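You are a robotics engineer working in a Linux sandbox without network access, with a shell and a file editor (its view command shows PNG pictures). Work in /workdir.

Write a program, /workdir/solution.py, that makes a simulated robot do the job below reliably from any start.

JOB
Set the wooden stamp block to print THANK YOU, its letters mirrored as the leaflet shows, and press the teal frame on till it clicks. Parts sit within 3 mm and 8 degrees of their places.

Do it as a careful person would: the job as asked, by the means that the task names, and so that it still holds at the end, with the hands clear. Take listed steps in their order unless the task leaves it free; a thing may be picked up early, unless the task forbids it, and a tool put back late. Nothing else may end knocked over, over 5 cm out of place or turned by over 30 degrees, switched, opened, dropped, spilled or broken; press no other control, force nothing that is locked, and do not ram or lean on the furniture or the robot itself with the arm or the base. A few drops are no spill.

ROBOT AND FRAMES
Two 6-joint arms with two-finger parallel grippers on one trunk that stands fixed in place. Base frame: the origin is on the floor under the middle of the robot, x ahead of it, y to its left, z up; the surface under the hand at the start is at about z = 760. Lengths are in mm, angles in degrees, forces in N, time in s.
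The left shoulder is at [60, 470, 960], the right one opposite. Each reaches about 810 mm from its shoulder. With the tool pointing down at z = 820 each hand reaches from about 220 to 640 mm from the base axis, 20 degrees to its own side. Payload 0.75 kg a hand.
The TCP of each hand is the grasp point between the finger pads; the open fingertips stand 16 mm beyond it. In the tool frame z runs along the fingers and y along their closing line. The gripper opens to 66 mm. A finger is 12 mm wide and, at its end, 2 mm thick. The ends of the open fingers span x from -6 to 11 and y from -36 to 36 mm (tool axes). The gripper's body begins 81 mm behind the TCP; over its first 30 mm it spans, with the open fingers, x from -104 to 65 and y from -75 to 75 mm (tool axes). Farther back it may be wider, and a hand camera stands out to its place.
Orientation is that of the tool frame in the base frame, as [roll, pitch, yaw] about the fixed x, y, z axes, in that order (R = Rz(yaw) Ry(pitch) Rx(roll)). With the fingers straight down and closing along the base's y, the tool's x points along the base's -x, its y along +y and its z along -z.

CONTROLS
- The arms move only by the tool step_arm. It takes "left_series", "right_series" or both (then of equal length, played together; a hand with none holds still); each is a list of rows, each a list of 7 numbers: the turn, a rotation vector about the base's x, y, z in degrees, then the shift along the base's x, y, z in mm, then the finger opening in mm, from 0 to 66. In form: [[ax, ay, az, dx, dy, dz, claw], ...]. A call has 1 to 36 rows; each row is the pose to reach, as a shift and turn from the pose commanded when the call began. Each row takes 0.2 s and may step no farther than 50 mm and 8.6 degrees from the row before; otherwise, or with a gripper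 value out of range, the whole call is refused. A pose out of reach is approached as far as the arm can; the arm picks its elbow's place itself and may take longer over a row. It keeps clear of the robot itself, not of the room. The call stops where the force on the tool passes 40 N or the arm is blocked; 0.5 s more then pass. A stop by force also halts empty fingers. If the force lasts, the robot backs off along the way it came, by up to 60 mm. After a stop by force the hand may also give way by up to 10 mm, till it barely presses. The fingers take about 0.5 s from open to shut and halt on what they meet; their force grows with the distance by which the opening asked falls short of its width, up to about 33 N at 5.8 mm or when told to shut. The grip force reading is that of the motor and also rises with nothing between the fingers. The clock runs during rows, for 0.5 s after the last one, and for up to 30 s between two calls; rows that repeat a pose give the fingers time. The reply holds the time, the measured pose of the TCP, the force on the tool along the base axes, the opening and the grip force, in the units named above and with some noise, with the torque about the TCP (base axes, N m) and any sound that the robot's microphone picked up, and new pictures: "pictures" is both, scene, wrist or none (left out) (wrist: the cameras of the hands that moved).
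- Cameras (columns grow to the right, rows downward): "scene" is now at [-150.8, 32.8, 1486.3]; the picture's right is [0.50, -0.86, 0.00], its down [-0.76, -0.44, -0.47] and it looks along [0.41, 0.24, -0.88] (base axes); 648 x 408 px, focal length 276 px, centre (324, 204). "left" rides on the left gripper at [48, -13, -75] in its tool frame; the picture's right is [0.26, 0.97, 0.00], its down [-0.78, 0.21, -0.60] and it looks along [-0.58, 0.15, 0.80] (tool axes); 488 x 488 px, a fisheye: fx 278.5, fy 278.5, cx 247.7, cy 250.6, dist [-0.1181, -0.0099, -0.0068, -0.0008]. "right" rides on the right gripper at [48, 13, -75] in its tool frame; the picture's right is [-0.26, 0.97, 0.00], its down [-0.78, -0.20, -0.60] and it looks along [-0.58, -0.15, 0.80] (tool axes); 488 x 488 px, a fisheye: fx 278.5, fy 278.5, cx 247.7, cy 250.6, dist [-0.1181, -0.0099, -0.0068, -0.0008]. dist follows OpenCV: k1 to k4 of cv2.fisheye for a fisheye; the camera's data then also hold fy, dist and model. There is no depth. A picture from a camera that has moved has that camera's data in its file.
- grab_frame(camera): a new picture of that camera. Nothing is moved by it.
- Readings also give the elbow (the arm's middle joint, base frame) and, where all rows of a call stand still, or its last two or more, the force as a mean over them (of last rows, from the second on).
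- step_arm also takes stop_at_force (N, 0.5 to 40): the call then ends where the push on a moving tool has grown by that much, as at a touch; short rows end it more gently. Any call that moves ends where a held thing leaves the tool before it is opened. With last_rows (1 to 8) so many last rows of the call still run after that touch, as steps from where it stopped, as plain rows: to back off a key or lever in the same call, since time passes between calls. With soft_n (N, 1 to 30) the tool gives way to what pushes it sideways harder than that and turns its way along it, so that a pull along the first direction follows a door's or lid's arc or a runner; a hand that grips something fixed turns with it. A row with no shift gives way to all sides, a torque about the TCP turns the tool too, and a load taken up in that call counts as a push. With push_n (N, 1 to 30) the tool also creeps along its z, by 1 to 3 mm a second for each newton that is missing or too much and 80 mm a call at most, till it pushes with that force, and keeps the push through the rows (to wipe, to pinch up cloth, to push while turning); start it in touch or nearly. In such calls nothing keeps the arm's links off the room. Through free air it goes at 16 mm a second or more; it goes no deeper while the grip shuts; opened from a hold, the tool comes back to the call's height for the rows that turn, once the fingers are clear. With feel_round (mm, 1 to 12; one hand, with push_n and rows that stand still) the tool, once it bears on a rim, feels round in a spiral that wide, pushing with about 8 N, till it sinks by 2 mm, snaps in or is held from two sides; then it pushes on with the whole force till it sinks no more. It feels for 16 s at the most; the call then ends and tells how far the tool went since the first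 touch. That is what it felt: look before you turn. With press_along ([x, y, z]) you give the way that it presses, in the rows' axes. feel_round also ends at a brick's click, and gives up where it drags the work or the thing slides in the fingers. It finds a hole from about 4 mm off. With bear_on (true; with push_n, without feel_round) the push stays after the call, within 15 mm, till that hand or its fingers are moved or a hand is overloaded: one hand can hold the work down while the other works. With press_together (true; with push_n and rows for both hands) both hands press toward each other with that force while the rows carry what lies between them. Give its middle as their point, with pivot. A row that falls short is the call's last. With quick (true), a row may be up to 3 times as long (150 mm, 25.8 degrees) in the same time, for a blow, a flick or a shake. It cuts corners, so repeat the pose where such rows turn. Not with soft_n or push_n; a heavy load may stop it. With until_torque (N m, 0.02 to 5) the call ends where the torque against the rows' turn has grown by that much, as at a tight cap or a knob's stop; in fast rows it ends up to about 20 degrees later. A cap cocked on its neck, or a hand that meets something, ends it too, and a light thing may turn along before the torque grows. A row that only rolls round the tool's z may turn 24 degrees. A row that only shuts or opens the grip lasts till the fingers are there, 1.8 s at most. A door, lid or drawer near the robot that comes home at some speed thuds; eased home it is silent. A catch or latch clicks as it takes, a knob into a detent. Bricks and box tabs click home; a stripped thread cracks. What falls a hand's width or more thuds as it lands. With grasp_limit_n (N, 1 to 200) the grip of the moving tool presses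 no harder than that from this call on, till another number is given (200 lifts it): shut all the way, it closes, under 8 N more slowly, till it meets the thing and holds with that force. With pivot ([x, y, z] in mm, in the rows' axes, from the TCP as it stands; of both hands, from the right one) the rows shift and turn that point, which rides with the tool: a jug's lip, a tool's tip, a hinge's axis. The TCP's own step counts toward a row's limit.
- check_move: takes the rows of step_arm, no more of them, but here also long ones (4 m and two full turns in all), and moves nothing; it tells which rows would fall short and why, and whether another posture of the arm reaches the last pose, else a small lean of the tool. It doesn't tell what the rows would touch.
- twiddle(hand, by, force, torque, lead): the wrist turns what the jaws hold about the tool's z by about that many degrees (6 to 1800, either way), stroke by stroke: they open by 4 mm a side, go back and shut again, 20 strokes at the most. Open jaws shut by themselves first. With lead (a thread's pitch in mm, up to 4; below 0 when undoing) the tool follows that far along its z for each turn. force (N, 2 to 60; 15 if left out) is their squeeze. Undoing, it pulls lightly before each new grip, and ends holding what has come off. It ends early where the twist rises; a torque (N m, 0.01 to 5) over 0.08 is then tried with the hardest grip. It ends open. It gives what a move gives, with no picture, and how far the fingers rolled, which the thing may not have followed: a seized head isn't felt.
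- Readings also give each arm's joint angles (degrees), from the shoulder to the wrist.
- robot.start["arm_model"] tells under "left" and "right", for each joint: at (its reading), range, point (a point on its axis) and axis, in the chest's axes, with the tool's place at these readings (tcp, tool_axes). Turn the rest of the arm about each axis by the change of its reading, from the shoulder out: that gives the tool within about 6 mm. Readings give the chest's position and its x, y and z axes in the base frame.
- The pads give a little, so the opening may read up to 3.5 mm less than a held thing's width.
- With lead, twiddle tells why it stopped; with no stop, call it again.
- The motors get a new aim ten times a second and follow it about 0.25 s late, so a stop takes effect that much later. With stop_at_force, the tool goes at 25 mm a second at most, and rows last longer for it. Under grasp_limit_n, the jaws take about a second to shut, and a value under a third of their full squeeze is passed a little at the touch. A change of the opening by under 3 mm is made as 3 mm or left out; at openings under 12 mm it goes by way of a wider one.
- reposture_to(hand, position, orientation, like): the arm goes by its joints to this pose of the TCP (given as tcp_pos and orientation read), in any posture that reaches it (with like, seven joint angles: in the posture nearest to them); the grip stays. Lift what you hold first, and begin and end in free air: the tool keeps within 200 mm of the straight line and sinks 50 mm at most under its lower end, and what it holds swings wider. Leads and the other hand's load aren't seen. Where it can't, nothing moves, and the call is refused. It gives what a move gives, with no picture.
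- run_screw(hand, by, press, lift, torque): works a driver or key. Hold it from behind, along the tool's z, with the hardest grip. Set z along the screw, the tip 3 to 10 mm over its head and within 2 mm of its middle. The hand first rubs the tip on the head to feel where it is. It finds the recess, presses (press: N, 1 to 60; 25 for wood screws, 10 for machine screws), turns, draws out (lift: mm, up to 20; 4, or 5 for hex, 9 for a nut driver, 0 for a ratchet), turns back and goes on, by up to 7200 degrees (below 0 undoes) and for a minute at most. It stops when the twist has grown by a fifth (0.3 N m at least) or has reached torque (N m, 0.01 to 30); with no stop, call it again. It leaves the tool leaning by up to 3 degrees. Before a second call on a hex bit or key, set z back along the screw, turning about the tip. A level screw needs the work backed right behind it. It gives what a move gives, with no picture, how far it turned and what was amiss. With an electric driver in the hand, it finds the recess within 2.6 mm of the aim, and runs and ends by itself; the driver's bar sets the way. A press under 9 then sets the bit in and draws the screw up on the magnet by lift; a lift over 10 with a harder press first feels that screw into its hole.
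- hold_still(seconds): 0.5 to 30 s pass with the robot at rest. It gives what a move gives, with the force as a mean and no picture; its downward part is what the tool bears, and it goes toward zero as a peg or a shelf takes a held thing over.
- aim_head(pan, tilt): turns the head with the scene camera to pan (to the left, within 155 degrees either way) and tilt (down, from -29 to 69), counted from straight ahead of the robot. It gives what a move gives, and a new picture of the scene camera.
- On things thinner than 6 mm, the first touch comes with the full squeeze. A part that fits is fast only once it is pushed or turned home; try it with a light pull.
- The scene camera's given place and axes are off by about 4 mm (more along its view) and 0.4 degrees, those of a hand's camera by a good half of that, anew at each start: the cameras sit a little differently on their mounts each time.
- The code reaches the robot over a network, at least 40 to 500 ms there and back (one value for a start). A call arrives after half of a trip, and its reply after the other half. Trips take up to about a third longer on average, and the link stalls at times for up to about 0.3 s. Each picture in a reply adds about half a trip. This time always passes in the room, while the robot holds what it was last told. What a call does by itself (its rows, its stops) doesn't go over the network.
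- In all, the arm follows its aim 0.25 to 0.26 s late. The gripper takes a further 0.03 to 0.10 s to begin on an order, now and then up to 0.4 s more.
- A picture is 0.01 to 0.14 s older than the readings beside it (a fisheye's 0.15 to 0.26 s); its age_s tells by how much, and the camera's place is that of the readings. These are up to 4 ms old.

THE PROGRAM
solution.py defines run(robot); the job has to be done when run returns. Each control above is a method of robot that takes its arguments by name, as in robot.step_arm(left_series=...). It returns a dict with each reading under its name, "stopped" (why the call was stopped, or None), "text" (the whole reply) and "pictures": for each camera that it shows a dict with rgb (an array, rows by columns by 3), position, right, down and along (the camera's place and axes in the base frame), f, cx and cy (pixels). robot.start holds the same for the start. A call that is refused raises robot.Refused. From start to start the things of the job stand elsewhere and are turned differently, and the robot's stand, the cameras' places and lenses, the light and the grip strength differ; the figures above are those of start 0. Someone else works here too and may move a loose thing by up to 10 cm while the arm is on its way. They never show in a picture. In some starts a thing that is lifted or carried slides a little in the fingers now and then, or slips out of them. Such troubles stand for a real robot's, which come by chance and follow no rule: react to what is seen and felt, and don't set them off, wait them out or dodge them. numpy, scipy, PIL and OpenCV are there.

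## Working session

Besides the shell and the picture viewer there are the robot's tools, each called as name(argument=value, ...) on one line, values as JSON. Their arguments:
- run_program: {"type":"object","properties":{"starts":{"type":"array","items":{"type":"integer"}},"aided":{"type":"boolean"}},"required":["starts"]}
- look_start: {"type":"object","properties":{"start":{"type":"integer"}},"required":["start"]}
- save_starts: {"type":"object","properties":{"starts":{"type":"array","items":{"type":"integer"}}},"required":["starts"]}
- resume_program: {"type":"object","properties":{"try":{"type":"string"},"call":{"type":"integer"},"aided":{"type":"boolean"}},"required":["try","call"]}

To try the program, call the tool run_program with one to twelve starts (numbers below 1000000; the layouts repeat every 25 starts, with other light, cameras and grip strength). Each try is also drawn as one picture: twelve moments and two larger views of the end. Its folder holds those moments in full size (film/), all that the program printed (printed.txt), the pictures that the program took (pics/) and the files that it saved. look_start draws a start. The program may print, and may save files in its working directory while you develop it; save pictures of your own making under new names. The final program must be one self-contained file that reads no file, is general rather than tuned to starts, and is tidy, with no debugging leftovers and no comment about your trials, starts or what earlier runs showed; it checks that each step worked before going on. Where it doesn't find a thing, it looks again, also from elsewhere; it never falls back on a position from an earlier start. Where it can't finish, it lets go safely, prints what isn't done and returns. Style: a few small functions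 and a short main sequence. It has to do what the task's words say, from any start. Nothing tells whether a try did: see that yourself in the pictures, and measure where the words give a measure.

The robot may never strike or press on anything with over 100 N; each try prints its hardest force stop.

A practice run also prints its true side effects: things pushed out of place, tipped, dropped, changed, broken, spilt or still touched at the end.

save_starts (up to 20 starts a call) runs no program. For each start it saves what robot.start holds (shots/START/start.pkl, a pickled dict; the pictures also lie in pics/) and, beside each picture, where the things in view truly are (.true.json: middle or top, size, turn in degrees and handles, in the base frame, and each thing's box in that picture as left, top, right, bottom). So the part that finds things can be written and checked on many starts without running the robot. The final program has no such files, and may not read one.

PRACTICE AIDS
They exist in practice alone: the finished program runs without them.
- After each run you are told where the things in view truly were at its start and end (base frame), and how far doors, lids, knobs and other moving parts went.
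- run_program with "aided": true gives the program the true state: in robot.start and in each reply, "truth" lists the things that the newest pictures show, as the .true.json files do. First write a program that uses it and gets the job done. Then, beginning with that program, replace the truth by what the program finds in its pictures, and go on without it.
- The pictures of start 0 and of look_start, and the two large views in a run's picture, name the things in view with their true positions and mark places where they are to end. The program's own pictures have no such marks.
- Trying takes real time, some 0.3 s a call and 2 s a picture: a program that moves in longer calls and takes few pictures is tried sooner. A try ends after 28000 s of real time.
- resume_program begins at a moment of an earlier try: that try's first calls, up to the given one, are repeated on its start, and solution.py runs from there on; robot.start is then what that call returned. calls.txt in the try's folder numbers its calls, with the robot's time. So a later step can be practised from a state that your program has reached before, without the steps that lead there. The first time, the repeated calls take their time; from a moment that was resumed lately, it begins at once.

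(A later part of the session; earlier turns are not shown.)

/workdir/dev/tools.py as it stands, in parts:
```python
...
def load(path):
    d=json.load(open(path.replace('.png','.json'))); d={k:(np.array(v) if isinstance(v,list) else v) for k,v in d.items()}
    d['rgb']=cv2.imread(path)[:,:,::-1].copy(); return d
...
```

```bash
cd /workdir; cat > dev/kin.py <<'EOF'
from tools import *
def rpy(o): return Rot.from_euler('xyz', o, degrees=True).as_matrix()
def rotv(v): return Rot.from_rotvec(np.asarray(v, float), degrees=True).as_matrix()
def vec(R): return Rot.from_matrix(R).as_rotvec(degrees=True)
def down(yaw): return rotv([0,0,yaw]) @ np.diag([-1.,1,-1])
J6=[0,1,3,4,5,6]
class Kin:
    def __init__(s,start,h):
        m=start['arm_model'][h]; c=np.array(start['chest position'])
        s.at=np.array(m['at'])[J6]; s.pt=np.array(m['point'])[J6]+c; a=np.array(m['axis'])[J6]; s.ax=a/np.linalg.norm(a,axis=1)[:,None]
        s.p=np.array(m['tcp'])+c; u,_,v=np.linalg.svd(np.array(m['tool_axes']).T); s.R=u@v
    def fk(s,q):
        R=np.eye(3); t=np.zeros(3); A=[];P=[]
        for a,p,d in zip(s.ax,s.pt,q-s.at):
            A.append(R@a); P.append(R@p+t); r=rotv(a*d); t=t+R@(p-r@p); R=R@r
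        p=R@s.p+t; A=np.array(A)
        return p,R@s.R,np.vstack([np.cross(A,p-np.array(P)).T*np.pi/180,A.T])
    def ik(s,p,R,q):
        q=np.array(q,float)
        for i in range(20):
            p1,R1,J=s.fk(q); d=np.linalg.solve(J,np.r_[p-p1,vec(R@R1.T)]); q+=d*min(1,20/(np.abs(d).max()+1e-9))
            if np.abs(d).max()<1e-4: break
        return q
EOF
cat > /tmp/t.py <<'EOF'
import sys; sys.path.insert(0,'/workdir/dev')
from kin import *
try:
    import matplotlib; print('mpl')
except Exception as e: print(e)
for run,s,(c,yaw) in [('005_start4',4,([498,175,842],35)),('005_start1',1,([396,110,842],-8))]:
    st=pickle.load(open(f'shots/{s}/start.pkl','rb')); k=Kin(st,'left')
    log=[(t,r) for t,r in pickle.load(open(f'runs/{run}/log.pkl','rb')) if t!='s'][:5+72]
    pc=np.array(c,float); Rc=down(yaw); D=[np.zeros(3)]*5
    for ax in range(3):
        for sg,n in ((1,6),(-1,12),(1,6)): D+=[np.eye(3)[ax]*sg]*n
    E=[];T=[];Q=[]
    for (t,r),d in zip(log,D):
        pc=pc+d; qr=np.array(r['left_joint angles'])[J6]
        q=k.ik(np.array(r['left_tcp_pos']),rpy(r['left_orientation']),qr); qc=k.ik(pc,Rc,q)
        J=k.fk(q)[2]; tau=(J[:3].T*180/np.pi/1000)@r['left_wrist_force']+J[3:].T@r['left_moment']
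        E.append(qc-q);T.append(-tau);Q.append(q-qr)
    E=np.array(E);T=np.array(T)
    print(run,'ik-read',np.mean(Q,0),np.std(Q,0))
    for j in range(6):
        A=np.polyfit(E[:,j],T[:,j],1); print(j,'e range',E[:,j].min().round(2),E[:,j].max().round(2),'tau range',T[:,j].min().round(2),T[:,j].max().round(2),'Kp Nm/deg',A.round(3),'res',np.std(T[:,j]-np.polyval(A,E[:,j])).round(3))
    if s==4:
        for i in list(range(0,29)): print(E[i],T[i])
EOF
python3 /tmp/t.py
```

```text
No module named 'matplotlib'
005_start4 ik-read [ 0.02  0.02 -0.03  0.    0.02  0.01] [0.03 0.05 0.07 0.04 0.06 0.04]
0 e range -0.44 0.02 tau range -0.9 0.7 Kp Nm/deg [1.58 0.33] res 0.285
1 e range -1.03 1.03 tau range -2.91 2.53 Kp Nm/deg [-0.55 -0.11] res 1.632
2 e range -1.91 -0.52 tau range -6.11 4.64 Kp Nm/deg [8.24 9.89] res 1.975
3 e range 0.35 0.68 tau range -0.39 0.23 Kp Nm/deg [-0.33  0.14] res 0.129
4 e range 0.19 1.12 tau range -4.07 3.44 Kp Nm/deg [-2.78  1.53] res 1.947
5 e range -0.75 -0.01 tau range -0.09 0.07 Kp Nm/deg [0.14 0.05] res 0.024
[-0.2   0.91 -1.42  0.35  0.2  -0.02] [-0.55 -1.25 -5.24 -0.1  -4.07  0.06]
[-0.22  0.88 -1.34  0.45  0.19 -0.08] [-0.02 -1.35 -5.01  0.1  -3.82  0.05]
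[-0.17  0.92 -1.42  0.41  0.32 -0.01] [-0.09 -1.08 -4.38  0.06 -3.39  0.05]
[-0.15  0.88 -1.34  0.37  0.38 -0.07] [-0.15  0.39 -2.19  0.06 -2.26  0.07]
[-0.18  0.8  -1.2   0.37  0.33 -0.11] [-0.2   0.13 -1.95  0.03 -1.92  0.07]
[-0.23  0.94 -1.47  0.37  0.45 -0.16] [-0.15 -1.13 -4.47  0.05 -3.21  0.06]
[-0.28  0.99 -1.52  0.4   0.67 -0.22] [-0.24 -1.82 -5.64 -0.07 -3.71  0.02]
[-0.27  0.91 -1.45  0.4   0.69 -0.3 ] [-0.15 -2.   -5.76  0.01 -3.7   0.02]
[-0.27  0.98 -1.58  0.4   0.74 -0.31] [ 0.04 -1.59 -4.66  0.06 -2.98  0.02]
[-0.27  0.92 -1.51  0.4   0.73 -0.4 ] [-0.18 -2.16 -5.82 -0.04 -3.66  0.01]
[-0.32  1.03 -1.74  0.4   0.84 -0.45] [-0.34 -1.95 -5.55 -0.04 -3.54  0.03]
[-0.26  0.81 -1.3   0.4   0.63 -0.39] [-0.14 -1.5  -5.06  0.   -3.37  0.01]
[-0.18  0.56 -0.79  0.4   0.37 -0.31] [ 0.06  1.09 -0.25  0.09 -0.69  0.01]
[-0.12  0.4  -0.52  0.4   0.27 -0.25] [0.05 1.69 2.14 0.06 1.02 0.  ]
[-0.12  0.27 -0.68  0.47  0.36 -0.38] [-0.19  2.53  3.37 -0.16  1.44  0.01]
[-0.09  0.05 -0.64  0.49  0.23 -0.26] [ 0.11  1.66  3.4  -0.09  1.83 -0.04]
[-0.08 -0.09 -0.85  0.53  0.48 -0.36] [0.58 1.97 3.98 0.19 2.18 0.04]
[-0.06 -0.21 -0.84  0.56  0.51 -0.26] [ 0.32  1.48  4.15  0.03  2.55 -0.02]
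[ 0.02 -0.36 -0.91  0.5   0.59 -0.16] [ 0.3   1.94  4.33  0.01  2.49 -0.  ]
[-0.03 -0.49 -0.78  0.54  0.5  -0.22] [ 0.37  1.5   4.21  0.09  2.55 -0.  ]
[-0.03 -0.65 -0.82  0.52  0.47 -0.21] [-0.    1.49  4.64 -0.1   2.9  -0.02]
[-0.1  -0.85 -0.64  0.55  0.41 -0.3 ] [ 0.27  1.15  4.56 -0.    2.99 -0.01]
[-0.05 -1.03 -0.68  0.53  0.4  -0.24] [0.36 0.28 4.64 0.12 3.44 0.03]
[-0.13 -0.84 -1.    0.53  0.53 -0.32] [ 0.07 -0.93  1.33 -0.03  1.39 -0.02]
[-0.18 -0.67 -1.28  0.53  0.64 -0.37] [-0.09 -0.96  0.71 -0.14  0.97 -0.04]
[-0.23 -0.42 -1.65  0.49  0.86 -0.41] [-0.26 -2.71 -2.74 -0.19 -0.92 -0.03]
[-0.31 -0.25 -1.91  0.59  0.98 -0.53] [-0.26 -2.34 -2.9  -0.18 -1.23 -0.03]
[-0.31 -0.05 -1.78  0.58  0.97 -0.62] [ 0.14 -2.6  -3.33 -0.06 -1.4  -0.06]
[-0.35  0.11 -1.67  0.6   0.92 -0.67] [-0.65 -1.92 -3.27 -0.34 -1.71 -0.02]
005_start1 ik-read [ 0.01 -0.    0.02 -0.02 -0.01  0.01] [0.03 0.04 0.06 0.04 0.06 0.05]
0 e range -0.15 0.31 tau range -0.8 0.77 Kp Nm/deg [ 1.66 -0.1 ] res 0.278
1 e range -0.33 1.39 tau range -2.76 2.35 Kp Nm/deg [-0.77  0.35] res 1.371
2 e range -1.77 -0.2 tau range -5.77 4.35 Kp Nm/deg [7.47 6.83] res 1.663
3 e range -0.35 -0.17 tau range -0.34 0.3 Kp Nm/deg [0.25 0.05] res 0.138
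4 e range 0.02 0.85 tau range -3.73 2.44 Kp Nm/deg [-2.66  0.79] res 1.656
5 e range -0.03 0.43 tau range -0.09 0.07 Kp Nm/deg [ 0.19 -0.05] res 0.026
```

```bash
cd /workdir; cat > dev/base2.py <<'EOF'
import math, pickle
import numpy as np, cv2
from scipy.spatial.transform import Rotation as Rot
np.set_printoptions(precision=2, suppress=True, linewidth=170)
EOF
sed -n '2,100p' dev/kin.py >> dev/base2.py
cat >> dev/base2.py <<'EOF'
LOG=[]
class Arm(Kin):
    def __init__(s,robot,h):
        super().__init__(robot.start,h); s.r=robot; s.h=h; s.claw=66; s.read(robot.start); s.qc=s.q.copy()
    def read(s,rep,tag=''):
        h=s.h; s.rep=rep; s.tp=np.array(rep[h+'_tcp_pos']); s.tR=rpy(rep[h+'_orientation'])
        s.q=s.ik(s.tp,s.tR,np.array(rep[h+'_joint angles'])[J6]); 
        LOG.append(dict(tag=tag,h=h,q=s.q,qc=getattr(s,'qc',s.q).copy(),rep=rep)); return rep
    def play(s,qs,claw=None,tag='',**kw):
        if claw is not None: s.claw=claw
        p0,R0,_=s.fk(s.qc); rows=[]
        for q in qs:
            p,R,_=s.fk(q); rows.append([float(x) for x in [*vec(R@R0.T),*(p-p0),s.claw]])
        rep=s.r.step_arm(**{s.h+'_series':rows},**kw); s.qc=np.array(qs[-1]); return s.read(rep,tag)
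    def line(s,p,R,speed=30,hold=1,**kw):
        p0,R0,_=s.fk(s.qc); a=vec(R@R0.T); d=np.array(p)-p0
        n=max(1,math.ceil(np.linalg.norm(d)/speed),math.ceil(np.linalg.norm(a)/7)); q=s.qc; qs=[]
        for k in range(1,n+1): q=s.ik(p0+d*k/n,rotv(a*k/n)@R0,q); qs.append(q)
        return s.play(qs+[q]*hold,**kw)
    def sync(s,p,R):
        rep=s.r.reposture_to(hand=s.h,position=[float(x) for x in p],orientation=[float(x) for x in Rot.from_matrix(R).as_euler('xyz',degrees=True)])
        s.qc=s.ik(np.array(p),R,np.array(rep[s.h+'_joint angles'])[J6]); s.read(rep,'sync')
    def snap(s,tag='snap'):
        rep=s.r.grab_frame(camera=s.h); LOG.append(dict(tag=tag,h=s.h,q=s.q,qc=s.qc.copy(),rep=rep,claw=s.claw)); return rep['pictures'][s.h]
EOF
cat > dev/e3.py <<'EOF'
def run(robot):
    a=Arm(robot,'left')
    try:
        a.line([400,200,900],down(0),tag='pre'); a.play([a.qc]*3,tag='pre')
        a.sync([400,200,900],down(0))
        a.line([430,160,830],down(0),tag='pre')
        for j,st in enumerate([0.1,0.25,0.2,0.2,0.2,0.2]):
            for sg,n in ((1,6),(-1,12),(1,12),(-1,6)):
                for i in range(n): a.play([a.qc+np.eye(6)[j]*sg*st],tag=f'j{j}')
        a.line([330,100,830],down(0),claw=0,tag='pre')
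        for z in range(790,750,-3): a.line([330,100,z],down(0),tag='touch')
        for z in range(751,800,4): a.line([330,100,z],down(0),tag='touch')
        a.line([330,100,760],down(0),speed=3,stop_at_force=4,tag='stop'); print(a.rep['text'][:300])
        for i in range(3): a.play([a.qc]*2,tag='stop')
        a.line([330,100,800],down(0),tag='stop')
    finally: pickle.dump(LOG,open('log.pkl','wb'))
EOF
cat dev/base2.py dev/e3.py > solution.py
```

```text
(no output)
```

run_program(starts=[0,6])

```text
start 0: the program ran to its end; ended at 244 s after 253 calls; force stops 1, the hardest at 46 N; side effects: none; picture: runs/006_start0/film.png
truly, at the start (base frame, mm): wooden stamp block middle [437.0, 171.0, 772.0], turned -90.0 degrees; letter a block middle [470.0, 22.0, 776.0], turned -90.0 degrees; letter h block middle [470.0, -26.0, 776.0], turned -90.0 degrees; letter k block middle [470.0, -74.0, 776.0], turned -90.0 degrees; letter n block middle [470.0, -122.0, 776.0], turned -90.0 degrees; letter o block middle [420.0, 22.0, 776.0], turned -90.0 degrees; letter t block middle [420.0, -26.0, 776.0], turned -90.0 degrees; letter u block middle [420.0, -74.0, 776.0], turned -90.0 degrees; letter y block middle [420.0, -122.0, 776.0], turned -90.0 degrees; teal keeper frame middle [369.0, 420.0, 770.0], turned 148.0 degrees; green type tray middle [445.0, -50.0, 765.0], turned -90.0 degrees; scalloped lunch box front wall middle [363.0, -452.0, 913.0], turned to 71.9 degrees (shut 0.0, open 90.0); scalloped lunch box left front flap middle [457.0, -479.0, 900.0], turned to 82.5 degrees (shut 0.0, open 90.0); scalloped lunch box right front flap middle [272.0, -487.0, 899.0], turned to 82.6 degrees (shut 0.0, open 90.0); rubber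 stamp middle [605.0, -395.0, 799.0], turned -82.0 degrees; scalloped lunch box middle [365.0, -503.0, 820.0], turned -178.0 degrees
truly, at the end (base frame, mm): wooden stamp block middle [437.0, 171.0, 772.0], turned -90.0 degrees; letter a block middle [470.0, 22.0, 776.0], turned -90.0 degrees; letter h block middle [470.0, -26.0, 776.0], turned -90.0 degrees; letter k block middle [470.0, -74.0, 776.0], turned -90.0 degrees; letter n block middle [470.0, -122.0, 776.0], turned -90.0 degrees; letter o block middle [420.0, 22.0, 776.0], turned -90.0 degrees; letter t block middle [420.0, -26.0, 776.0], turned -90.0 degrees; letter u block middle [420.0, -74.0, 776.0], turned -90.0 degrees; letter y block middle [420.0, -122.0, 776.0], turned -90.0 degrees; teal keeper frame middle [369.0, 420.0, 770.0], turned 148.0 degrees; green type tray middle [445.0, -50.0, 765.0], turned -90.0 degrees; scalloped lunch box front wall middle [363.0, -452.0, 913.0], turned to 71.9 degrees (shut 0.0, open 90.0); scalloped lunch box left front flap middle [457.0, -479.0, 900.0], turned to 82.5 degrees (shut 0.0, open 90.0); scalloped lunch box right front flap middle [272.0, -487.0, 899.0], turned to 82.6 degrees (shut 0.0, open 90.0); rubber stamp middle [605.0, -395.0, 799.0], turned -82.0 degrees; scalloped lunch box middle [365.0, -503.0, 820.0], turned -178.0 degrees
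truly, parts that move: scalloped lunch box front wall turns from 0 (shut) to 90 (open) degrees: 71.9 at the start, 71.9 to 71.9 on the way, 71.9 at the end; scalloped lunch box left front flap turns from 0 (shut) to 90 (open) degrees: 82.5 at the start, 82.5 to 82.5 on the way, 82.5 at the end; scalloped lunch box right front flap turns from 0 (shut) to 90 (open) degrees: 82.6 at the start, 82.6 to 82.6 on the way, 82.6 at the end
clock: 238.8
left_tcp_pos: [327.4, 106.1, 799.2]
left_orientation: [178.6, -1.2, -179.9]
left_wrist_force: [2.4, -3.3, 0.8]
left_moment: [0.23, 0.07, 0.0]
left_opening: 0.0
left_grasp_force: 0.0
left_joint angles: [53.6, 33.8, 0.0, 92.5, 0.2, 55.5, 53.5]
left_elbow: [187.9, 296.2, 1175.8]
right_tcp_

start 6: the program ran to its end; ended at 222 s after 253 calls; force stops 1, the hardest at 45 N; side effects: none; picture: runs/006_start6/film.png
truly, at the start (base frame, mm): wooden stamp block middle [395.0, 145.0, 772.0], turned -11.0 degrees; letter a block middle [470.0, 22.0, 776.0], turned -90.0 degrees; letter h block middle [470.0, -26.0, 776.0], turned -90.0 degrees; letter k block middle [470.0, -74.0, 776.0], turned -90.0 degrees; letter n block middle [470.0, -122.0, 776.0], turned -90.0 degrees; letter o block middle [420.0, 22.0, 776.0], turned -90.0 degrees; letter t block middle [420.0, -26.0, 776.0], turned -90.0 degrees; letter u block middle [420.0, -74.0, 776.0], turned -90.0 degrees; letter y block middle [420.0, -122.0, 776.0], turned -90.0 degrees; teal keeper frame middle [492.0, 437.0, 773.0], turned 45.0 degrees; green type tray middle [445.0, -50.0, 765.0], turned -90.0 degrees; scalloped lunch box front wall middle [363.0, -452.0, 913.0], turned to 71.9 degrees (shut 0.0, open 90.0); scalloped lunch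 box left front flap middle [456.0, -479.0, 900.0], turned to 82.5 degrees (shut 0.0, open 90.0); scalloped lunch box right front flap middle [272.0, -487.0, 899.0], turned to 82.6 degrees (shut 0.0, open 90.0); scalloped lunch box middle [365.0, -503.0, 820.0], turned -178.0 degrees; rubber stamp middle [605.0, -395.0, 799.0], turned -82.0 degrees
truly, at the end (base frame, mm): wooden stamp block middle [396.0, 147.0, 772.0], turned -12.0 degrees; letter a block middle [470.0, 22.0, 776.0], turned -90.0 degrees; letter h block middle [470.0, -26.0, 776.0], turned -90.0 degrees; letter k block middle [470.0, -74.0, 776.0], turned -90.0 degrees; letter n block middle [470.0, -122.0, 776.0], turned -90.0 degrees; letter o block middle [420.0, 22.0, 776.0], turned -90.0 degrees; letter t block middle [420.0, -26.0, 776.0], turned -90.0 degrees; letter u block middle [420.0, -74.0, 776.0], turned -90.0 degrees; letter y block middle [420.0, -122.0, 776.0], turned -90.0 degrees; teal keeper frame middle [492.0, 437.0, 773.0], turned 45.0 degrees; green type tray middle [445.0, -50.0, 765.0], turned -90.0 degrees; scalloped lunch box front wall middle [363.0, -452.0, 913.0], turned to 71.9 degrees (shut 0.0, open 90.0); scalloped lunch box left front flap middle [456.0, -479.0, 900.0], turned to 82.5 degrees (shut 0.0, open 90.0); scalloped lunch box right front flap middle [272.0, -487.0, 899.0], turned to 82.6 degrees (shut 0.0, open 90.0); scalloped lunch box middle [365.0, -503.0, 820.0], turned -178.0 degrees; rubber stamp middle [605.0, -395.0, 799.0], turned -82.0 degrees
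truly, parts that move: scalloped lunch box front wall turns from 0 (shut) to 90 (open) degrees: 71.9 at the start, 71.9 to 71.9 on the way, 71.9 at the end; scalloped lunch box left front flap turns from 0 (shut) to 90 (open) degrees: 82.5 at the start, 82.5 to 82.5 on the way, 82.5 at the end; scalloped lunch box right front flap turns from 0 (shut) to 90 (open) degrees: 82.6 at the start, 82.6 to 82.6 on the way, 82.6 at the end
clock: 217.2
left_tcp_pos: [329.3, 101.2, 804.6]
left_orientation: [179.7, 0.0, -180.0]
left_wrist_force: [2.1, -4.8, -0.8]
left_moment: [-0.23, -0.25, -0.02]
left_opening: 0.0
left_grasp_force: 0.0
left_joint angles: [53.9, 33.0, 0.0, 92.6, -0.1, 54.6, 53.9]
left_elbow: [186.2, 296.9, 1179.0]
right
```

```bash
cd /workdir; cat > /tmp/t.py <<'EOF'
import sys; sys.path.insert(0,'/workdir/dev')
from kin import *
for run in sorted(glob.glob('runs/006*')):
    L=pickle.load(open(run+'/log.pkl','rb')); print(run)
    for l in L:
        if l['tag'] in('pre','sync'): print(l['tag'],l['qc']-l['q'],l['rep']['left_tcp_pos'])
    for j in range(6):
        S=[l for l in L if l['tag']==f'j{j}']
        print(j,'e',' '.join('%.2f'%(l['qc'][j]-l['q'][j]) for l in S))
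    if run.endswith('0'):
      for l in L:
        if l['tag'] in('touch','stop'): print(l['tag'],l['qc']-l['q'],l['rep']['left_tcp_pos'],l['rep']['left_wrist_force'],l['rep']['left_moment'])
      for j in (1,2,4):
        S=[l for l in L if l['tag']==f'j{j}'][5:20]
        print(j,' '.join('%.2f:%s'%(l['qc'][j]-l['q'][j],[round(np.dot(l['rep']['left_wrist_force'][:2],[.766,-.643]).item(),1),l['rep']['left_wrist_force'][2],round(np.dot(l['rep']['left_moment'][:2],[.643,.766]).item(),2)]) for l in S))
EOF
python3 /tmp/t.py
```

```text
runs/006_start0
pre [-0.13  0.88  0.24 -0.   -0.48  0.07] [399.8, 198.9, 907.8]
pre [-0.13  0.82  0.17 -0.   -0.34  0.07] [399.8, 198.9, 907.0]
sync [-0.09 -0.03 -0.07  0.    0.11  0.11] [399.5, 199.5, 899.4]
pre [ 0.27  0.34 -1.62  0.03  0.21  0.26] [425.2, 167.1, 825.5]
pre [ 0.67 -2.37 -0.51 -0.17  0.4   0.69] [329.3, 109.0, 809.0]
0 e 0.26 0.27 0.29 0.28 0.20 0.25 0.13 0.00 -0.10 -0.20 -0.29 -0.24 -0.27 -0.36 -0.44 -0.39 -0.36 -0.07 0.04 0.13 0.21 0.26 0.21 0.28 0.18 0.14 0.23 0.22 0.30 0.07 -0.04 -0.15 -0.24 -0.33 -0.33 -0.29
1 e -0.45 -0.24 -0.19 -0.21 -0.45 -0.28 -0.52 -0.79 -1.10 -1.34 -1.56 -1.85 -2.06 -2.28 -2.49 -2.66 -2.83 -2.68 -2.43 -2.15 -1.85 -1.62 -1.33 -1.09 -0.83 -0.63 -0.37 -0.16 -0.03 -0.12 -0.40 -0.68 -0.99 -1.21 -1.41 -1.69
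2 e 0.06 0.21 0.16 0.07 0.05 -0.15 -0.31 -0.48 -0.54 -0.72 -0.84 -0.59 -0.67 -0.49 -0.44 -0.47 -0.64 -0.56 -0.25 -0.12 0.02 0.07 0.17 -0.32 -0.38 -0.23 -0.01 -0.38 -0.26 -0.26 -0.50 -0.70 -0.48 -0.62 -0.63 -0.61
3 e -0.01 0.19 0.37 0.55 0.18 0.38 0.18 -0.02 -0.31 -0.10 -0.31 -0.11 -0.31 0.02 -0.10 -0.30 -0.17 -0.37 -0.17 0.10 0.30 0.01 0.21 0.41 0.12 0.32 0.52 0.32 0.52 0.04 -0.16 -0.36 -0.16 -0.36 0.02 -0.17
4 e 0.07 -0.01 0.18 0.08 0.25 0.40 -0.08 -0.41 -0.54 -0.69 -0.30 -0.40 -0.59 -0.46 0.14 -0.04 -0.24 -0.46 -0.23 0.00 0.15 0.37 0.47 0.40 0.39 0.31 0.28 0.46 0.09 0.25 0.05 -0.07 -0.31 -0.03 -0.22 -0.44
5 e 0.04 0.25 0.24 0.44 0.28 0.48 0.28 0.07 -0.01 0.07 -0.13 -0.04 -0.21 -0.04 -0.24 -0.26 -0.17 -0.17 -0.05 0.15 0.34 0.36 0.56 0.25 0.17 0.44 0.45 0.41 0.61 0.52 0.22 0.02 0.21 0.11 -0.09 0.08
touch [ 0.45 -0.2  -0.18 -0.05  0.09  0.48] [331.9, 103.2, 787.7] [1.8, -1.8, 4.8] [0.28, 0.21, -0.03]
touch [ 0.33 -0.27 -0.19 -0.08  0.03  0.38] [330.8, 103.0, 784.1] [0.0, 1.8, 4.7] [0.28, 0.2, -0.06]
touch [ 0.3  -0.4  -0.12 -0.11 -0.04  0.37] [330.4, 103.0, 780.3] [-0.3, 1.6, 4.0] [0.26, 0.16, -0.05]
touch [ 0.31 -0.41  0.02 -0.11 -0.17  0.38] [330.7, 102.7, 777.8] [-1.1, 1.3, 5.6] [0.3, 0.18, -0.05]
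touch [ 0.19 -0.23 -0.05 -0.11 -0.28  0.26] [329.8, 102.4, 776.0] [-1.7, 2.6, 3.9] [0.25, 0.2, -0.02]
touch [ 0.2   0.05  0.01 -0.11 -0.63  0.27] [329.9, 102.3, 775.5] [-2.5, 5.3, 9.8] [0.23, 0.2, 0.07]
touch [ 0.21  0.4   0.1  -0.11 -1.06  0.28] [330.1, 102.2, 775.6] [0.3, 0.5, 14.3] [0.43, 0.32, 0.04]
touch [ 0.21  0.82 -0.01 -0.08 -1.23  0.26] [330.2, 102.2, 775.5] [-0.3, 3.0, 21.3] [0.55, 0.38, 0.04]
touch [ 0.22  1.18  0.02 -0.08 -1.62  0.17] [330.3, 102.2, 775.5] [-2.9, 5.4, 27.2] [0.61, 0.47, 0.04]
touch [ 0.19  1.54  0.01  0.02 -1.92  0.07] [330.4, 102.1, 775.4] [-6.4, 7.8, 33.1] [0.73, 0.49, 0.06]
touch [ 0.31  2.04 -0.17 -0.13 -2.07  0.29] [330.8, 102.5, 775.6] [2.1, -2.4, 1.0] [0.29, 0.15, -0.05]
touch [ 0.3   2.38 -0.16 -0.18 -2.2   0.21] [331.1, 101.7, 775.4] [2.3, -2.1, 4.1] [0.38, 0.19, -0.05]
touch [ 0.31  2.74 -0.15 -0.18 -2.57  0.22] [331.2, 101.7, 775.3] [2.1, -3.1, 11.3] [0.44, 0.28, 0.04]
touch [ 0.31  3.11 -0.17 -0.18 -2.92  0.22] [331.2, 101.7, 775.2] [-3.1, 5.4, 15.2] [0.37, 0.25, 0.03]
touch [ 0.31  3.11 -0.17 -0.18 -2.92  0.22] [331.2, 101.7, 775.2] [-3.9, 5.4, 14.5] [0.41, 0.17, -0.01]
touch [ 0.31  2.62 -0.15 -0.18 -2.44  0.22] [331.2, 101.7, 775.3] [0.6, -0.5, 10.4] [0.24, 0.01, -0.03]
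touch [ 0.3   2.12 -0.16 -0.18 -1.94  0.21] [331.1, 101.7, 775.3] [0.9, -3.0, 4.3] [0.01, -0.02, -0.03]
touch [ 0.32  1.73 -0.29 -0.21 -1.57  0.25] [330.6, 102.5, 775.7] [3.2, -3.9, -2.1] [-0.22, -0.27, -0.01]
touch [ 0.3   1.26 -0.31 -0.14 -1.64  0.19] [329.4, 104.2, 775.8] [3.8, -5.3, -4.5] [-0.24, -0.23, -0.03]
touch [ 0.31  0.8  -0.31 -0.17 -1.83  0.22] [328.1, 105.9, 776.2] [-0.3, 0.0, -6.8] [-0.25, -0.26, 0.01]
touch [ 0.33  0.31 -0.26 -0.22 -1.67  0.37] [327.7, 106.5, 776.5] [0.9, -1.5, -8.2] [-0.26, -0.23, -0.07]
touch [ 0.3   0.29 -0.32 -0.22 -1.59  0.34] [327.4, 106.5, 780.1] [3.1, -5.0, -8.5] [-0.23, -0.25, 0.0]
touch [ 0.23  0.18 -0.29 -0.17 -1.72  0.25] [326.7, 106.8, 783.3] [1.1, -1.1, -10.1] [-0.28, -0.2, -0.05]
touch [ 0.27  0.03 -0.15 -0.2  -1.85  0.3 ] [326.9, 106.9, 786.7] [-1.0, 2.4, -8.8] [-0.24, -0.22, -0.03]
touch [ 0.29  0.17 -0.21 -0.24 -1.72  0.34] [327.2, 106.5, 791.6] [1.0, -1.0, -9.1] [-0.25, -0.24, -0.03]
touch [ 0.28  0.13 -0.16 -0.19 -1.95  0.31] [326.9, 107.0, 795.5] [0.6, 0.4, -9.2] [-0.3, -0.14, 0.02]
touch [ 0.24  0.01 -0.11 -0.12 -1.95  0.23] [326.8, 107.0, 798.7] [-2.3, 2.1, -10.0] [-0.34, -0.17, 0.04]
stop [ 0.25  4.65  0.46 -0.16 -6.95  0.25] [327.4, 106.1, 799.2] [2.4, -3.3, 0.8] [0.23, 0.07, 0.0]
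stop [ 0.25  4.66  0.42 -0.16 -6.92  0.25] [327.3, 106.2, 799.1] [1.6, -3.1, 0.2] [0.15, 0.03, -0.05]
stop [ 0.24  4.66  0.4  -0.16 -6.9   0.24] [327.2, 106.2, 799.0] [2.7, -3.7, -0.2] [0.17, 0.03, 0.0]
stop [ 0.25  4.67  0.38 -0.16 -6.89  0.25] [327.2, 106.3, 799.0] [2.1, -2.5, 0.4] [0.2, 0.08, -0.07]
stop [ 0.22  2.45  0.83 -0.16 -6.98  0.15] [323.5, 110.9, 823.6] [-0.1, 2.4, -9.5] [-0.35, -0.08, 0.02]
1 -0.28:[-4.9, 3.3, 0.33] -0.52:[-17.2, 2.1, -0.36] -0.79:[-7.5, 1.4, 0.04] -1.10:[5.5, 1.3, 0.37] -1.34:[-0.3, -1.2, -0.2] -1.56:[-3.3, -3.7, -0.37] -1.85:[3.1, -0.9, 0.29] -2.06:[3.0, -4.2, -0.15] -2.28:[6.1, -4.5, 0.2] -2.49:[2.0, -7.4, -0.31] -2.66:[19.2, -5.0, 0.32] -2.83:[8.2, -7.3, -0.33] -2.68:[14.3, -6.6, 0.02] -2.43:[19.3, -4.1, 0.31] -2.15:[1.6, -6.3, -0.34]
2 -0.15:[14.0, -1.4, 0.3] -0.31:[4.6, -1.6, -0.02] -0.48:[-8.3, -4.0, -0.36] -0.54:[3.8, -1.3, 0.3] -0.72:[0.6, -1.6, 0.12] -0.84:[-10.7, -2.6, -0.32] -0.59:[-11.3, -3.3, -0.32] -0.67:[-7.1, -2.8, 0.18] -0.49:[-10.8, -3.3, -0.28] -0.44:[-3.7, -1.3, 0.25] -0.47:[-1.9, 0.7, 0.35] -0.64:[-8.6, -2.0, -0.08] -0.56:[-12.4, -3.3, -0.38] -0.25:[-0.5, -1.7, -0.01] -0.12:[13.7, 0.1, 0.35]
4 0.40:[-0.8, -0.9, -0.34] -0.08:[-11.3, -1.1, -0.35] -0.41:[-14.5, -0.5, -0.27] -0.54:[-7.2, 0.4, 0.28] -0.69:[-7.2, 0.5, 0.17] -0.30:[8.3, 0.6, 0.33] -0.40:[5.5, 1.7, 0.34] -0.59:[5.3, 0.7, 0.36] -0.46:[2.3, 1.1, 0.33] 0.14:[11.3, 0.8, 0.35] -0.04:[2.5, -0.8, 0.06] -0.24:[-5.1, -1.0, -0.14] -0.46:[-10.6, 0.7, -0.07] -0.23:[7.3, 0.0, 0.33] 0.00:[5.5, 1.1, 0.3]
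runs/006_start6
pre [ 0.02  1.01  0.37 -0.15 -0.75 -0.12] [400.1, 199.5, 909.4]
pre [ 0.11  0.94  0.29 -0.22 -0.68 -0.  ] [400.2, 200.0, 908.5]
sync [ 0.12 -0.19  0.    0.03 -0.1  -0.1 ] [400.2, 201.1, 898.6]
pre [ 0.18 -0.24 -0.58  0.04 -0.39 -0.03] [426.9, 164.7, 825.4]
pre [ 0.18 -2.53  0.39 -0.05 -0.5   0.23] [327.8, 105.1, 811.6]
0 e 0.25 0.24 0.24 0.20 0.15 0.18 0.04 -0.06 -0.16 -0.08 -0.17 -0.22 -0.22 -0.26 -0.19 -0.20 -0.19 -0.16 -0.06 0.05 0.09 0.15 0.18 0.19 0.17 0.14 0.17 0.15 0.20 0.29 0.16 0.05 -0.05 -0.15 -0.19 -0.12
1 e -0.58 -0.32 -0.30 -0.05 -0.36 -0.03 -0.33 -0.61 -0.86 -1.13 -1.44 -1.64 -1.88 -2.09 -2.28 -2.55 -2.68 -2.50 -2.20 -1.96 -1.70 -1.42 -1.17 -0.92 -0.67 -0.46 -0.32 -0.30 -0.44 -0.25 -0.51 -0.77 -1.01 -1.27 -1.53 -1.77
2 e -0.24 -0.00 -0.00 -0.01 -0.20 -0.07 -0.29 -0.45 -0.56 -0.51 -0.65 -0.74 -0.63 -0.62 -0.48 -0.19 -0.35 -0.34 -0.11 -0.40 -0.08 0.13 -0.16 -0.33 -0.15 -0.01 -0.23 -0.10 -0.06 -0.26 -0.52 -0.30 -0.57 -0.43 -0.47 -0.72
3 e 0.15 0.42 0.04 0.25 0.12 0.31 0.12 -0.08 -0.28 -0.02 -0.22 -0.07 -0.27 -0.07 -0.28 -0.21 -0.34 -0.62 -0.42 -0.22 -0.02 -0.06 0.05 -0.07 0.13 0.16 0.36 0.39 0.18 0.05 -0.15 -0.27 -0.22 -0.09 -0.29 -0.33
4 e -0.12 0.09 0.32 0.25 0.27 0.51 0.22 -0.10 -0.01 -0.18 -0.41 0.03 -0.17 -0.32 -0.52 -0.13 -0.35 -0.68 -0.36 -0.00 -0.09 0.12 0.23 0.20 0.08 0.14 0.35 0.09 0.27 0.37 0.18 -0.03 -0.16 -0.28 -0.35 -0.28
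5 e 0.20 0.02 0.21 0.37 0.36 0.15 -0.12 -0.32 -0.06 -0.17 -0.23 -0.43 -0.17 -0.36 -0.35 -0.38 -0.10 -0.10 0.14 0.06 0.25 0.29 -0.06 0.21 0.11 0.31 0.12 0.26 0.30 0.40 0.21 0.01 -0.35 -0.11 -0.30 -0.02
```

```bash
cd /workdir; cat > dev/e4.py <<'EOF'
def run(robot):
    a=Arm(robot,'left'); rng=np.random.default_rng(0)
    try:
        c=np.array([450,160,850.]); R=down(20)
        a.line(c,R,tag='pre',claw=14)
        W=np.array([0.9,-3.5,-1.2,1.2,2.5,1.2])
        for m in 'ABCDEF':
            E=[];D=[]
            for i in range(11):
                p=c+rng.uniform(-1.2,1.2,3); qt=a.ik(p,R,a.qc)
                up=a.ik(p+[0,0,30],R,qt)-qt
                if m=='A': qs=[qt+up*f for f in (.6,1,1,1,.66,.33,0,0,0)]
                if m=='B': qs=[qt+W*f for f in (.6,1,1,1,.66,.33,0,0,0)]
                if m=='C': qs=[qt+W*f for f in (.6,1,1,1,.7,.5,.4,.3,.2,.15,.1,.05,0,0,0)]
                if m=='D':
                    w=np.array([.25,1.25,.4,.35,.4,.3])
                    qs=[qt+w*f*(-1)**k for k,f in enumerate(np.linspace(2.2,0.3,16)) for _ in range(2)]+[qt]*2
                if m=='E':
                    tg=np.cross([0,0,1],(c-[60,470,0])*[1,1,0]); tg/=np.linalg.norm(tg); rd=np.cross(tg,[0,0,1])
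                    u=a.ik(p+[0,0,30]+tg*8+rd*8,R,qt)-qt
                    qs=[qt+u*f for f in (.6,1,1,1,.7,.5,.3,.15,0,0,0)]
                if m=='F': qs=[qt+W*f for f in (.6,1,1,1,0,0,0)]
                a.play(qs,tag=m); p1=a.tp.copy(); R1=a.tR; e=np.r_[p1-p,vec(R1@R.T)]
                a.line(p-[0,0,4],R,speed=2,tag=m+'d'); d=a.tp-p1
                if i: E.append(e); D.append(d)
            print(m,'mean',np.mean(E,0),'sd',np.std(E,0),'desc',np.mean(D,0),np.std(D,0))
    finally: pickle.dump(LOG,open('log.pkl','wb'))
EOF
cat dev/base2.py dev/e4.py > solution.py
```

```text
(no output)
```

run_program(starts=[0,6], aided=true)

```text
start 0: the program crashed; ended at 146 s after 68 calls; force stops 0; side effects: none; picture: runs/007_start0/film.png
truly, at the start (base frame, mm): wooden stamp block middle [437.0, 171.0, 772.0], turned -90.0 degrees; letter a block middle [470.0, 22.0, 776.0], turned -90.0 degrees; letter h block middle [470.0, -26.0, 776.0], turned -90.0 degrees; letter k block middle [470.0, -74.0, 776.0], turned -90.0 degrees; letter n block middle [470.0, -122.0, 776.0], turned -90.0 degrees; letter o block middle [420.0, 22.0, 776.0], turned -90.0 degrees; letter t block middle [420.0, -26.0, 776.0], turned -90.0 degrees; letter u block middle [420.0, -74.0, 776.0], turned -90.0 degrees; letter y block middle [420.0, -122.0, 776.0], turned -90.0 degrees; teal keeper frame middle [369.0, 420.0, 770.0], turned 148.0 degrees; green type tray middle [445.0, -50.0, 765.0], turned -90.0 degrees; scalloped lunch box front wall middle [363.0, -452.0, 913.0], turned to 71.9 degrees (shut 0.0, open 90.0); scalloped lunch box left front flap middle [457.0, -479.0, 900.0], turned to 82.5 degrees (shut 0.0, open 90.0); scalloped lunch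 box right front flap middle [272.0, -487.0, 899.0], turned to 82.6 degrees (shut 0.0, open 90.0); rubber stamp middle [605.0, -395.0, 799.0], turned -82.0 degrees; scalloped lunch box middle [365.0, -503.0, 820.0], turned -178.0 degrees
truly, at the end (base frame, mm): wooden stamp block middle [437.0, 171.0, 772.0], turned -90.0 degrees; letter a block middle [470.0, 22.0, 776.0], turned -90.0 degrees; letter h block middle [470.0, -26.0, 776.0], turned -90.0 degrees; letter k block middle [470.0, -74.0, 776.0], turned -90.0 degrees; letter n block middle [470.0, -122.0, 776.0], turned -90.0 degrees; letter o block middle [420.0, 22.0, 776.0], turned -90.0 degrees; letter t block middle [420.0, -26.0, 776.0], turned -90.0 degrees; letter u block middle [420.0, -74.0, 776.0], turned -90.0 degrees; letter y block middle [420.0, -122.0, 776.0], turned -90.0 degrees; teal keeper frame middle [369.0, 420.0, 770.0], turned 148.0 degrees; green type tray middle [445.0, -50.0, 765.0], turned -90.0 degrees; scalloped lunch box front wall middle [363.0, -452.0, 913.0], turned to 71.9 degrees (shut 0.0, open 90.0); scalloped lunch box left front flap middle [457.0, -479.0, 900.0], turned to 82.5 degrees (shut 0.0, open 90.0); lid stamp leaflet middle [804.0, 285.0, 896.0], turned -88.0 degrees; scalloped lunch box right front flap middle [272.0, -487.0, 899.0], turned to 82.6 degrees (shut 0.0, open 90.0); rubber stamp middle [605.0, -395.0, 799.0], turned -82.0 degrees
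truly, parts that move: scalloped lunch box front wall turns from 0 (shut) to 90 (open) degrees: 71.9 at the start, 71.9 to 71.9 on the way, 71.9 at the end; scalloped lunch box left front flap turns from 0 (shut) to 90 (open) degrees: 82.5 at the start, 82.5 to 82.5 on the way, 82.5 at the end; scalloped lunch box right front flap turns from 0 (shut) to 90 (open) degrees: 82.6 at the start, 82.6 to 82.6 on the way, 82.6 at the end
A mean [-0.83  0.69  4.65 -0.05 -0.44 -0.02] sd [0.66 0.61 1.04 0.08 0.09 0.04] desc [ 0.12 -0.12 -2.61] [0.36 0.33 1.27]
B mean [-1.09 -0.94  5.97 -0.3  -0.73  0.02] sd [0.63 0.56 1.09 0.1  0.14 0.07] desc [-0.11  0.38 -3.64] [0.57 0.4  0.76]
C mean [-1.44 -0.77  5.52 -0.37 -0.76  0.03] sd [0.46 0.46 0.92 0.11 0.08 0.1 ] desc [ 0.25  0.26 -3.37] [0.35 0.46 0.65]
Traceback (most recent call last):
  File "solution.py", line 73, in run
    a.play(qs,tag=m); p1=a.tp.copy(); R1=a.tR; e=np.r_[p1-p,vec(R1@R.T)]
    ~~~~~~^^^^^^^^^^
  File "solution.py", line 40, in play
    rep=s.r.step_arm(**{s.h+'_series':rows},**kw); s.qc=np.array(qs[-1]); return s.read(rep,tag)
Refused: row 3 steps farther than a row can; nothing moved

start 6: the program crashed; ended at 139 s after 68 calls; force stops 0; side effects: none; picture: runs/007_start6/film.png
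truly, at the start (base frame, mm): wooden stamp block middle [395.0, 145.0, 772.0], turned -11.0 degrees; letter a block middle [470.0, 22.0, 776.0], turned -90.0 degrees; letter h block middle [470.0, -26.0, 776.0], turned -90.0 degrees; letter k block middle [470.0, -74.0, 776.0], turned -90.0 degrees; letter n block middle [470.0, -122.0, 776.0], turned -90.0 degrees; letter o block middle [420.0, 22.0, 776.0], turned -90.0 degrees; letter t block middle [420.0, -26.0, 776.0], turned -90.0 degrees; letter u block middle [420.0, -74.0, 776.0], turned -90.0 degrees; letter y block middle [420.0, -122.0, 776.0], turned -90.0 degrees; teal keeper frame middle [492.0, 437.0, 773.0], turned 45.0 degrees; green type tray middle [445.0, -50.0, 765.0], turned -90.0 degrees; scalloped lunch box front wall middle [363.0, -452.0, 913.0], turned to 71.9 degrees (shut 0.0, open 90.0); scalloped lunch box left front flap middle [456.0, -479.0, 900.0], turned to 82.5 degrees (shut 0.0, open 90.0); scalloped lunch box right front flap middle [272.0, -487.0, 899.0], turned to 82.6 degrees (shut 0.0, open 90.0); scalloped lunch box middle [365.0, -503.0, 820.0], turned -178.0 degrees; rubber stamp middle [605.0, -395.0, 799.0], turned -82.0 degrees
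truly, at the end (base frame, mm): wooden stamp block middle [395.0, 145.0, 772.0], turned -11.0 degrees; letter a block middle [470.0, 22.0, 776.0], turned -90.0 degrees; letter h block middle [470.0, -26.0, 776.0], turned -90.0 degrees; letter k block middle [470.0, -74.0, 776.0], turned -90.0 degrees; letter n block middle [470.0, -122.0, 776.0], turned -90.0 degrees; letter o block middle [420.0, 22.0, 776.0], turned -90.0 degrees; letter t block middle [420.0, -26.0, 776.0], turned -90.0 degrees; letter u block middle [420.0, -74.0, 776.0], turned -90.0 degrees; letter y block middle [420.0, -122.0, 776.0], turned -90.0 degrees; teal keeper frame middle [492.0, 437.0, 773.0], turned 45.0 degrees; green type tray middle [445.0, -50.0, 765.0], turned -90.0 degrees; scalloped lunch box front wall middle [363.0, -452.0, 913.0], turned to 71.9 degrees (shut 0.0, open 90.0); scalloped lunch box left front flap middle [456.0, -479.0, 900.0], turned to 82.5 degrees (shut 0.0, open 90.0); scalloped lunch box right front flap middle [272.0, -487.0, 899.0], turned to 82.6 degrees (shut 0.0, open 90.0); lid stamp leaflet middle [791.0, 275.0, 896.0], turned -87.0 degrees; scalloped lunch box middle [365.0, -503.0, 820.0], turned -178.0 degrees
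truly, parts that move: scalloped lunch box front wall turns from 0 (shut) to 90 (open) degrees: 71.9 at the start, 71.9 to 71.9 on the way, 71.9 at the end; scalloped lunch box left front flap turns from 0 (shut) to 90 (open) degrees: 82.5 at the start, 82.5 to 82.5 on the way, 82.5 at the end; scalloped lunch box right front flap turns from 0 (shut) to 90 (open) degrees: 82.6 at the start, 82.6 to 82.6 on the way, 82.6 at the end
A mean [-1.46  0.64  5.33 -0.31 -0.61 -0.09] sd [0.61 0.72 1.13 0.07 0.09 0.05] desc [-0.    0.16 -3.21] [0.29 0.33 1.04]
B mean [-2.46 -0.21  5.9  -0.49 -0.75  0.02] sd [0.92 1.4  1.14 0.14 0.11 0.13] desc [ 0.03  0.63 -4.07] [0.69 0.63 0.75]
C mean [-2.26 -0.25  5.39 -0.44 -0.67  0.07] sd [0.58 0.48 0.68 0.11 0.13 0.16] desc [-0.    0.34 -3.63] [0.54 0.53 0.91]
Traceback (most recent call last):
  File "solution.py", line 73, in run
    a.play(qs,tag=m); p1=a.tp.copy(); R1=a.tR; e=np.r_[p1-p,vec(R1@R.T)]
    ~~~~~~^^^^^^^^^^
  File "solution.py", line 40, in play
    rep=s.r.step_arm(**{s.h+'_series':rows},**kw); s.qc=np.array(qs[-1]); return s.read(rep,tag)
Refused: row 3 steps farther than a row can; nothing moved
```

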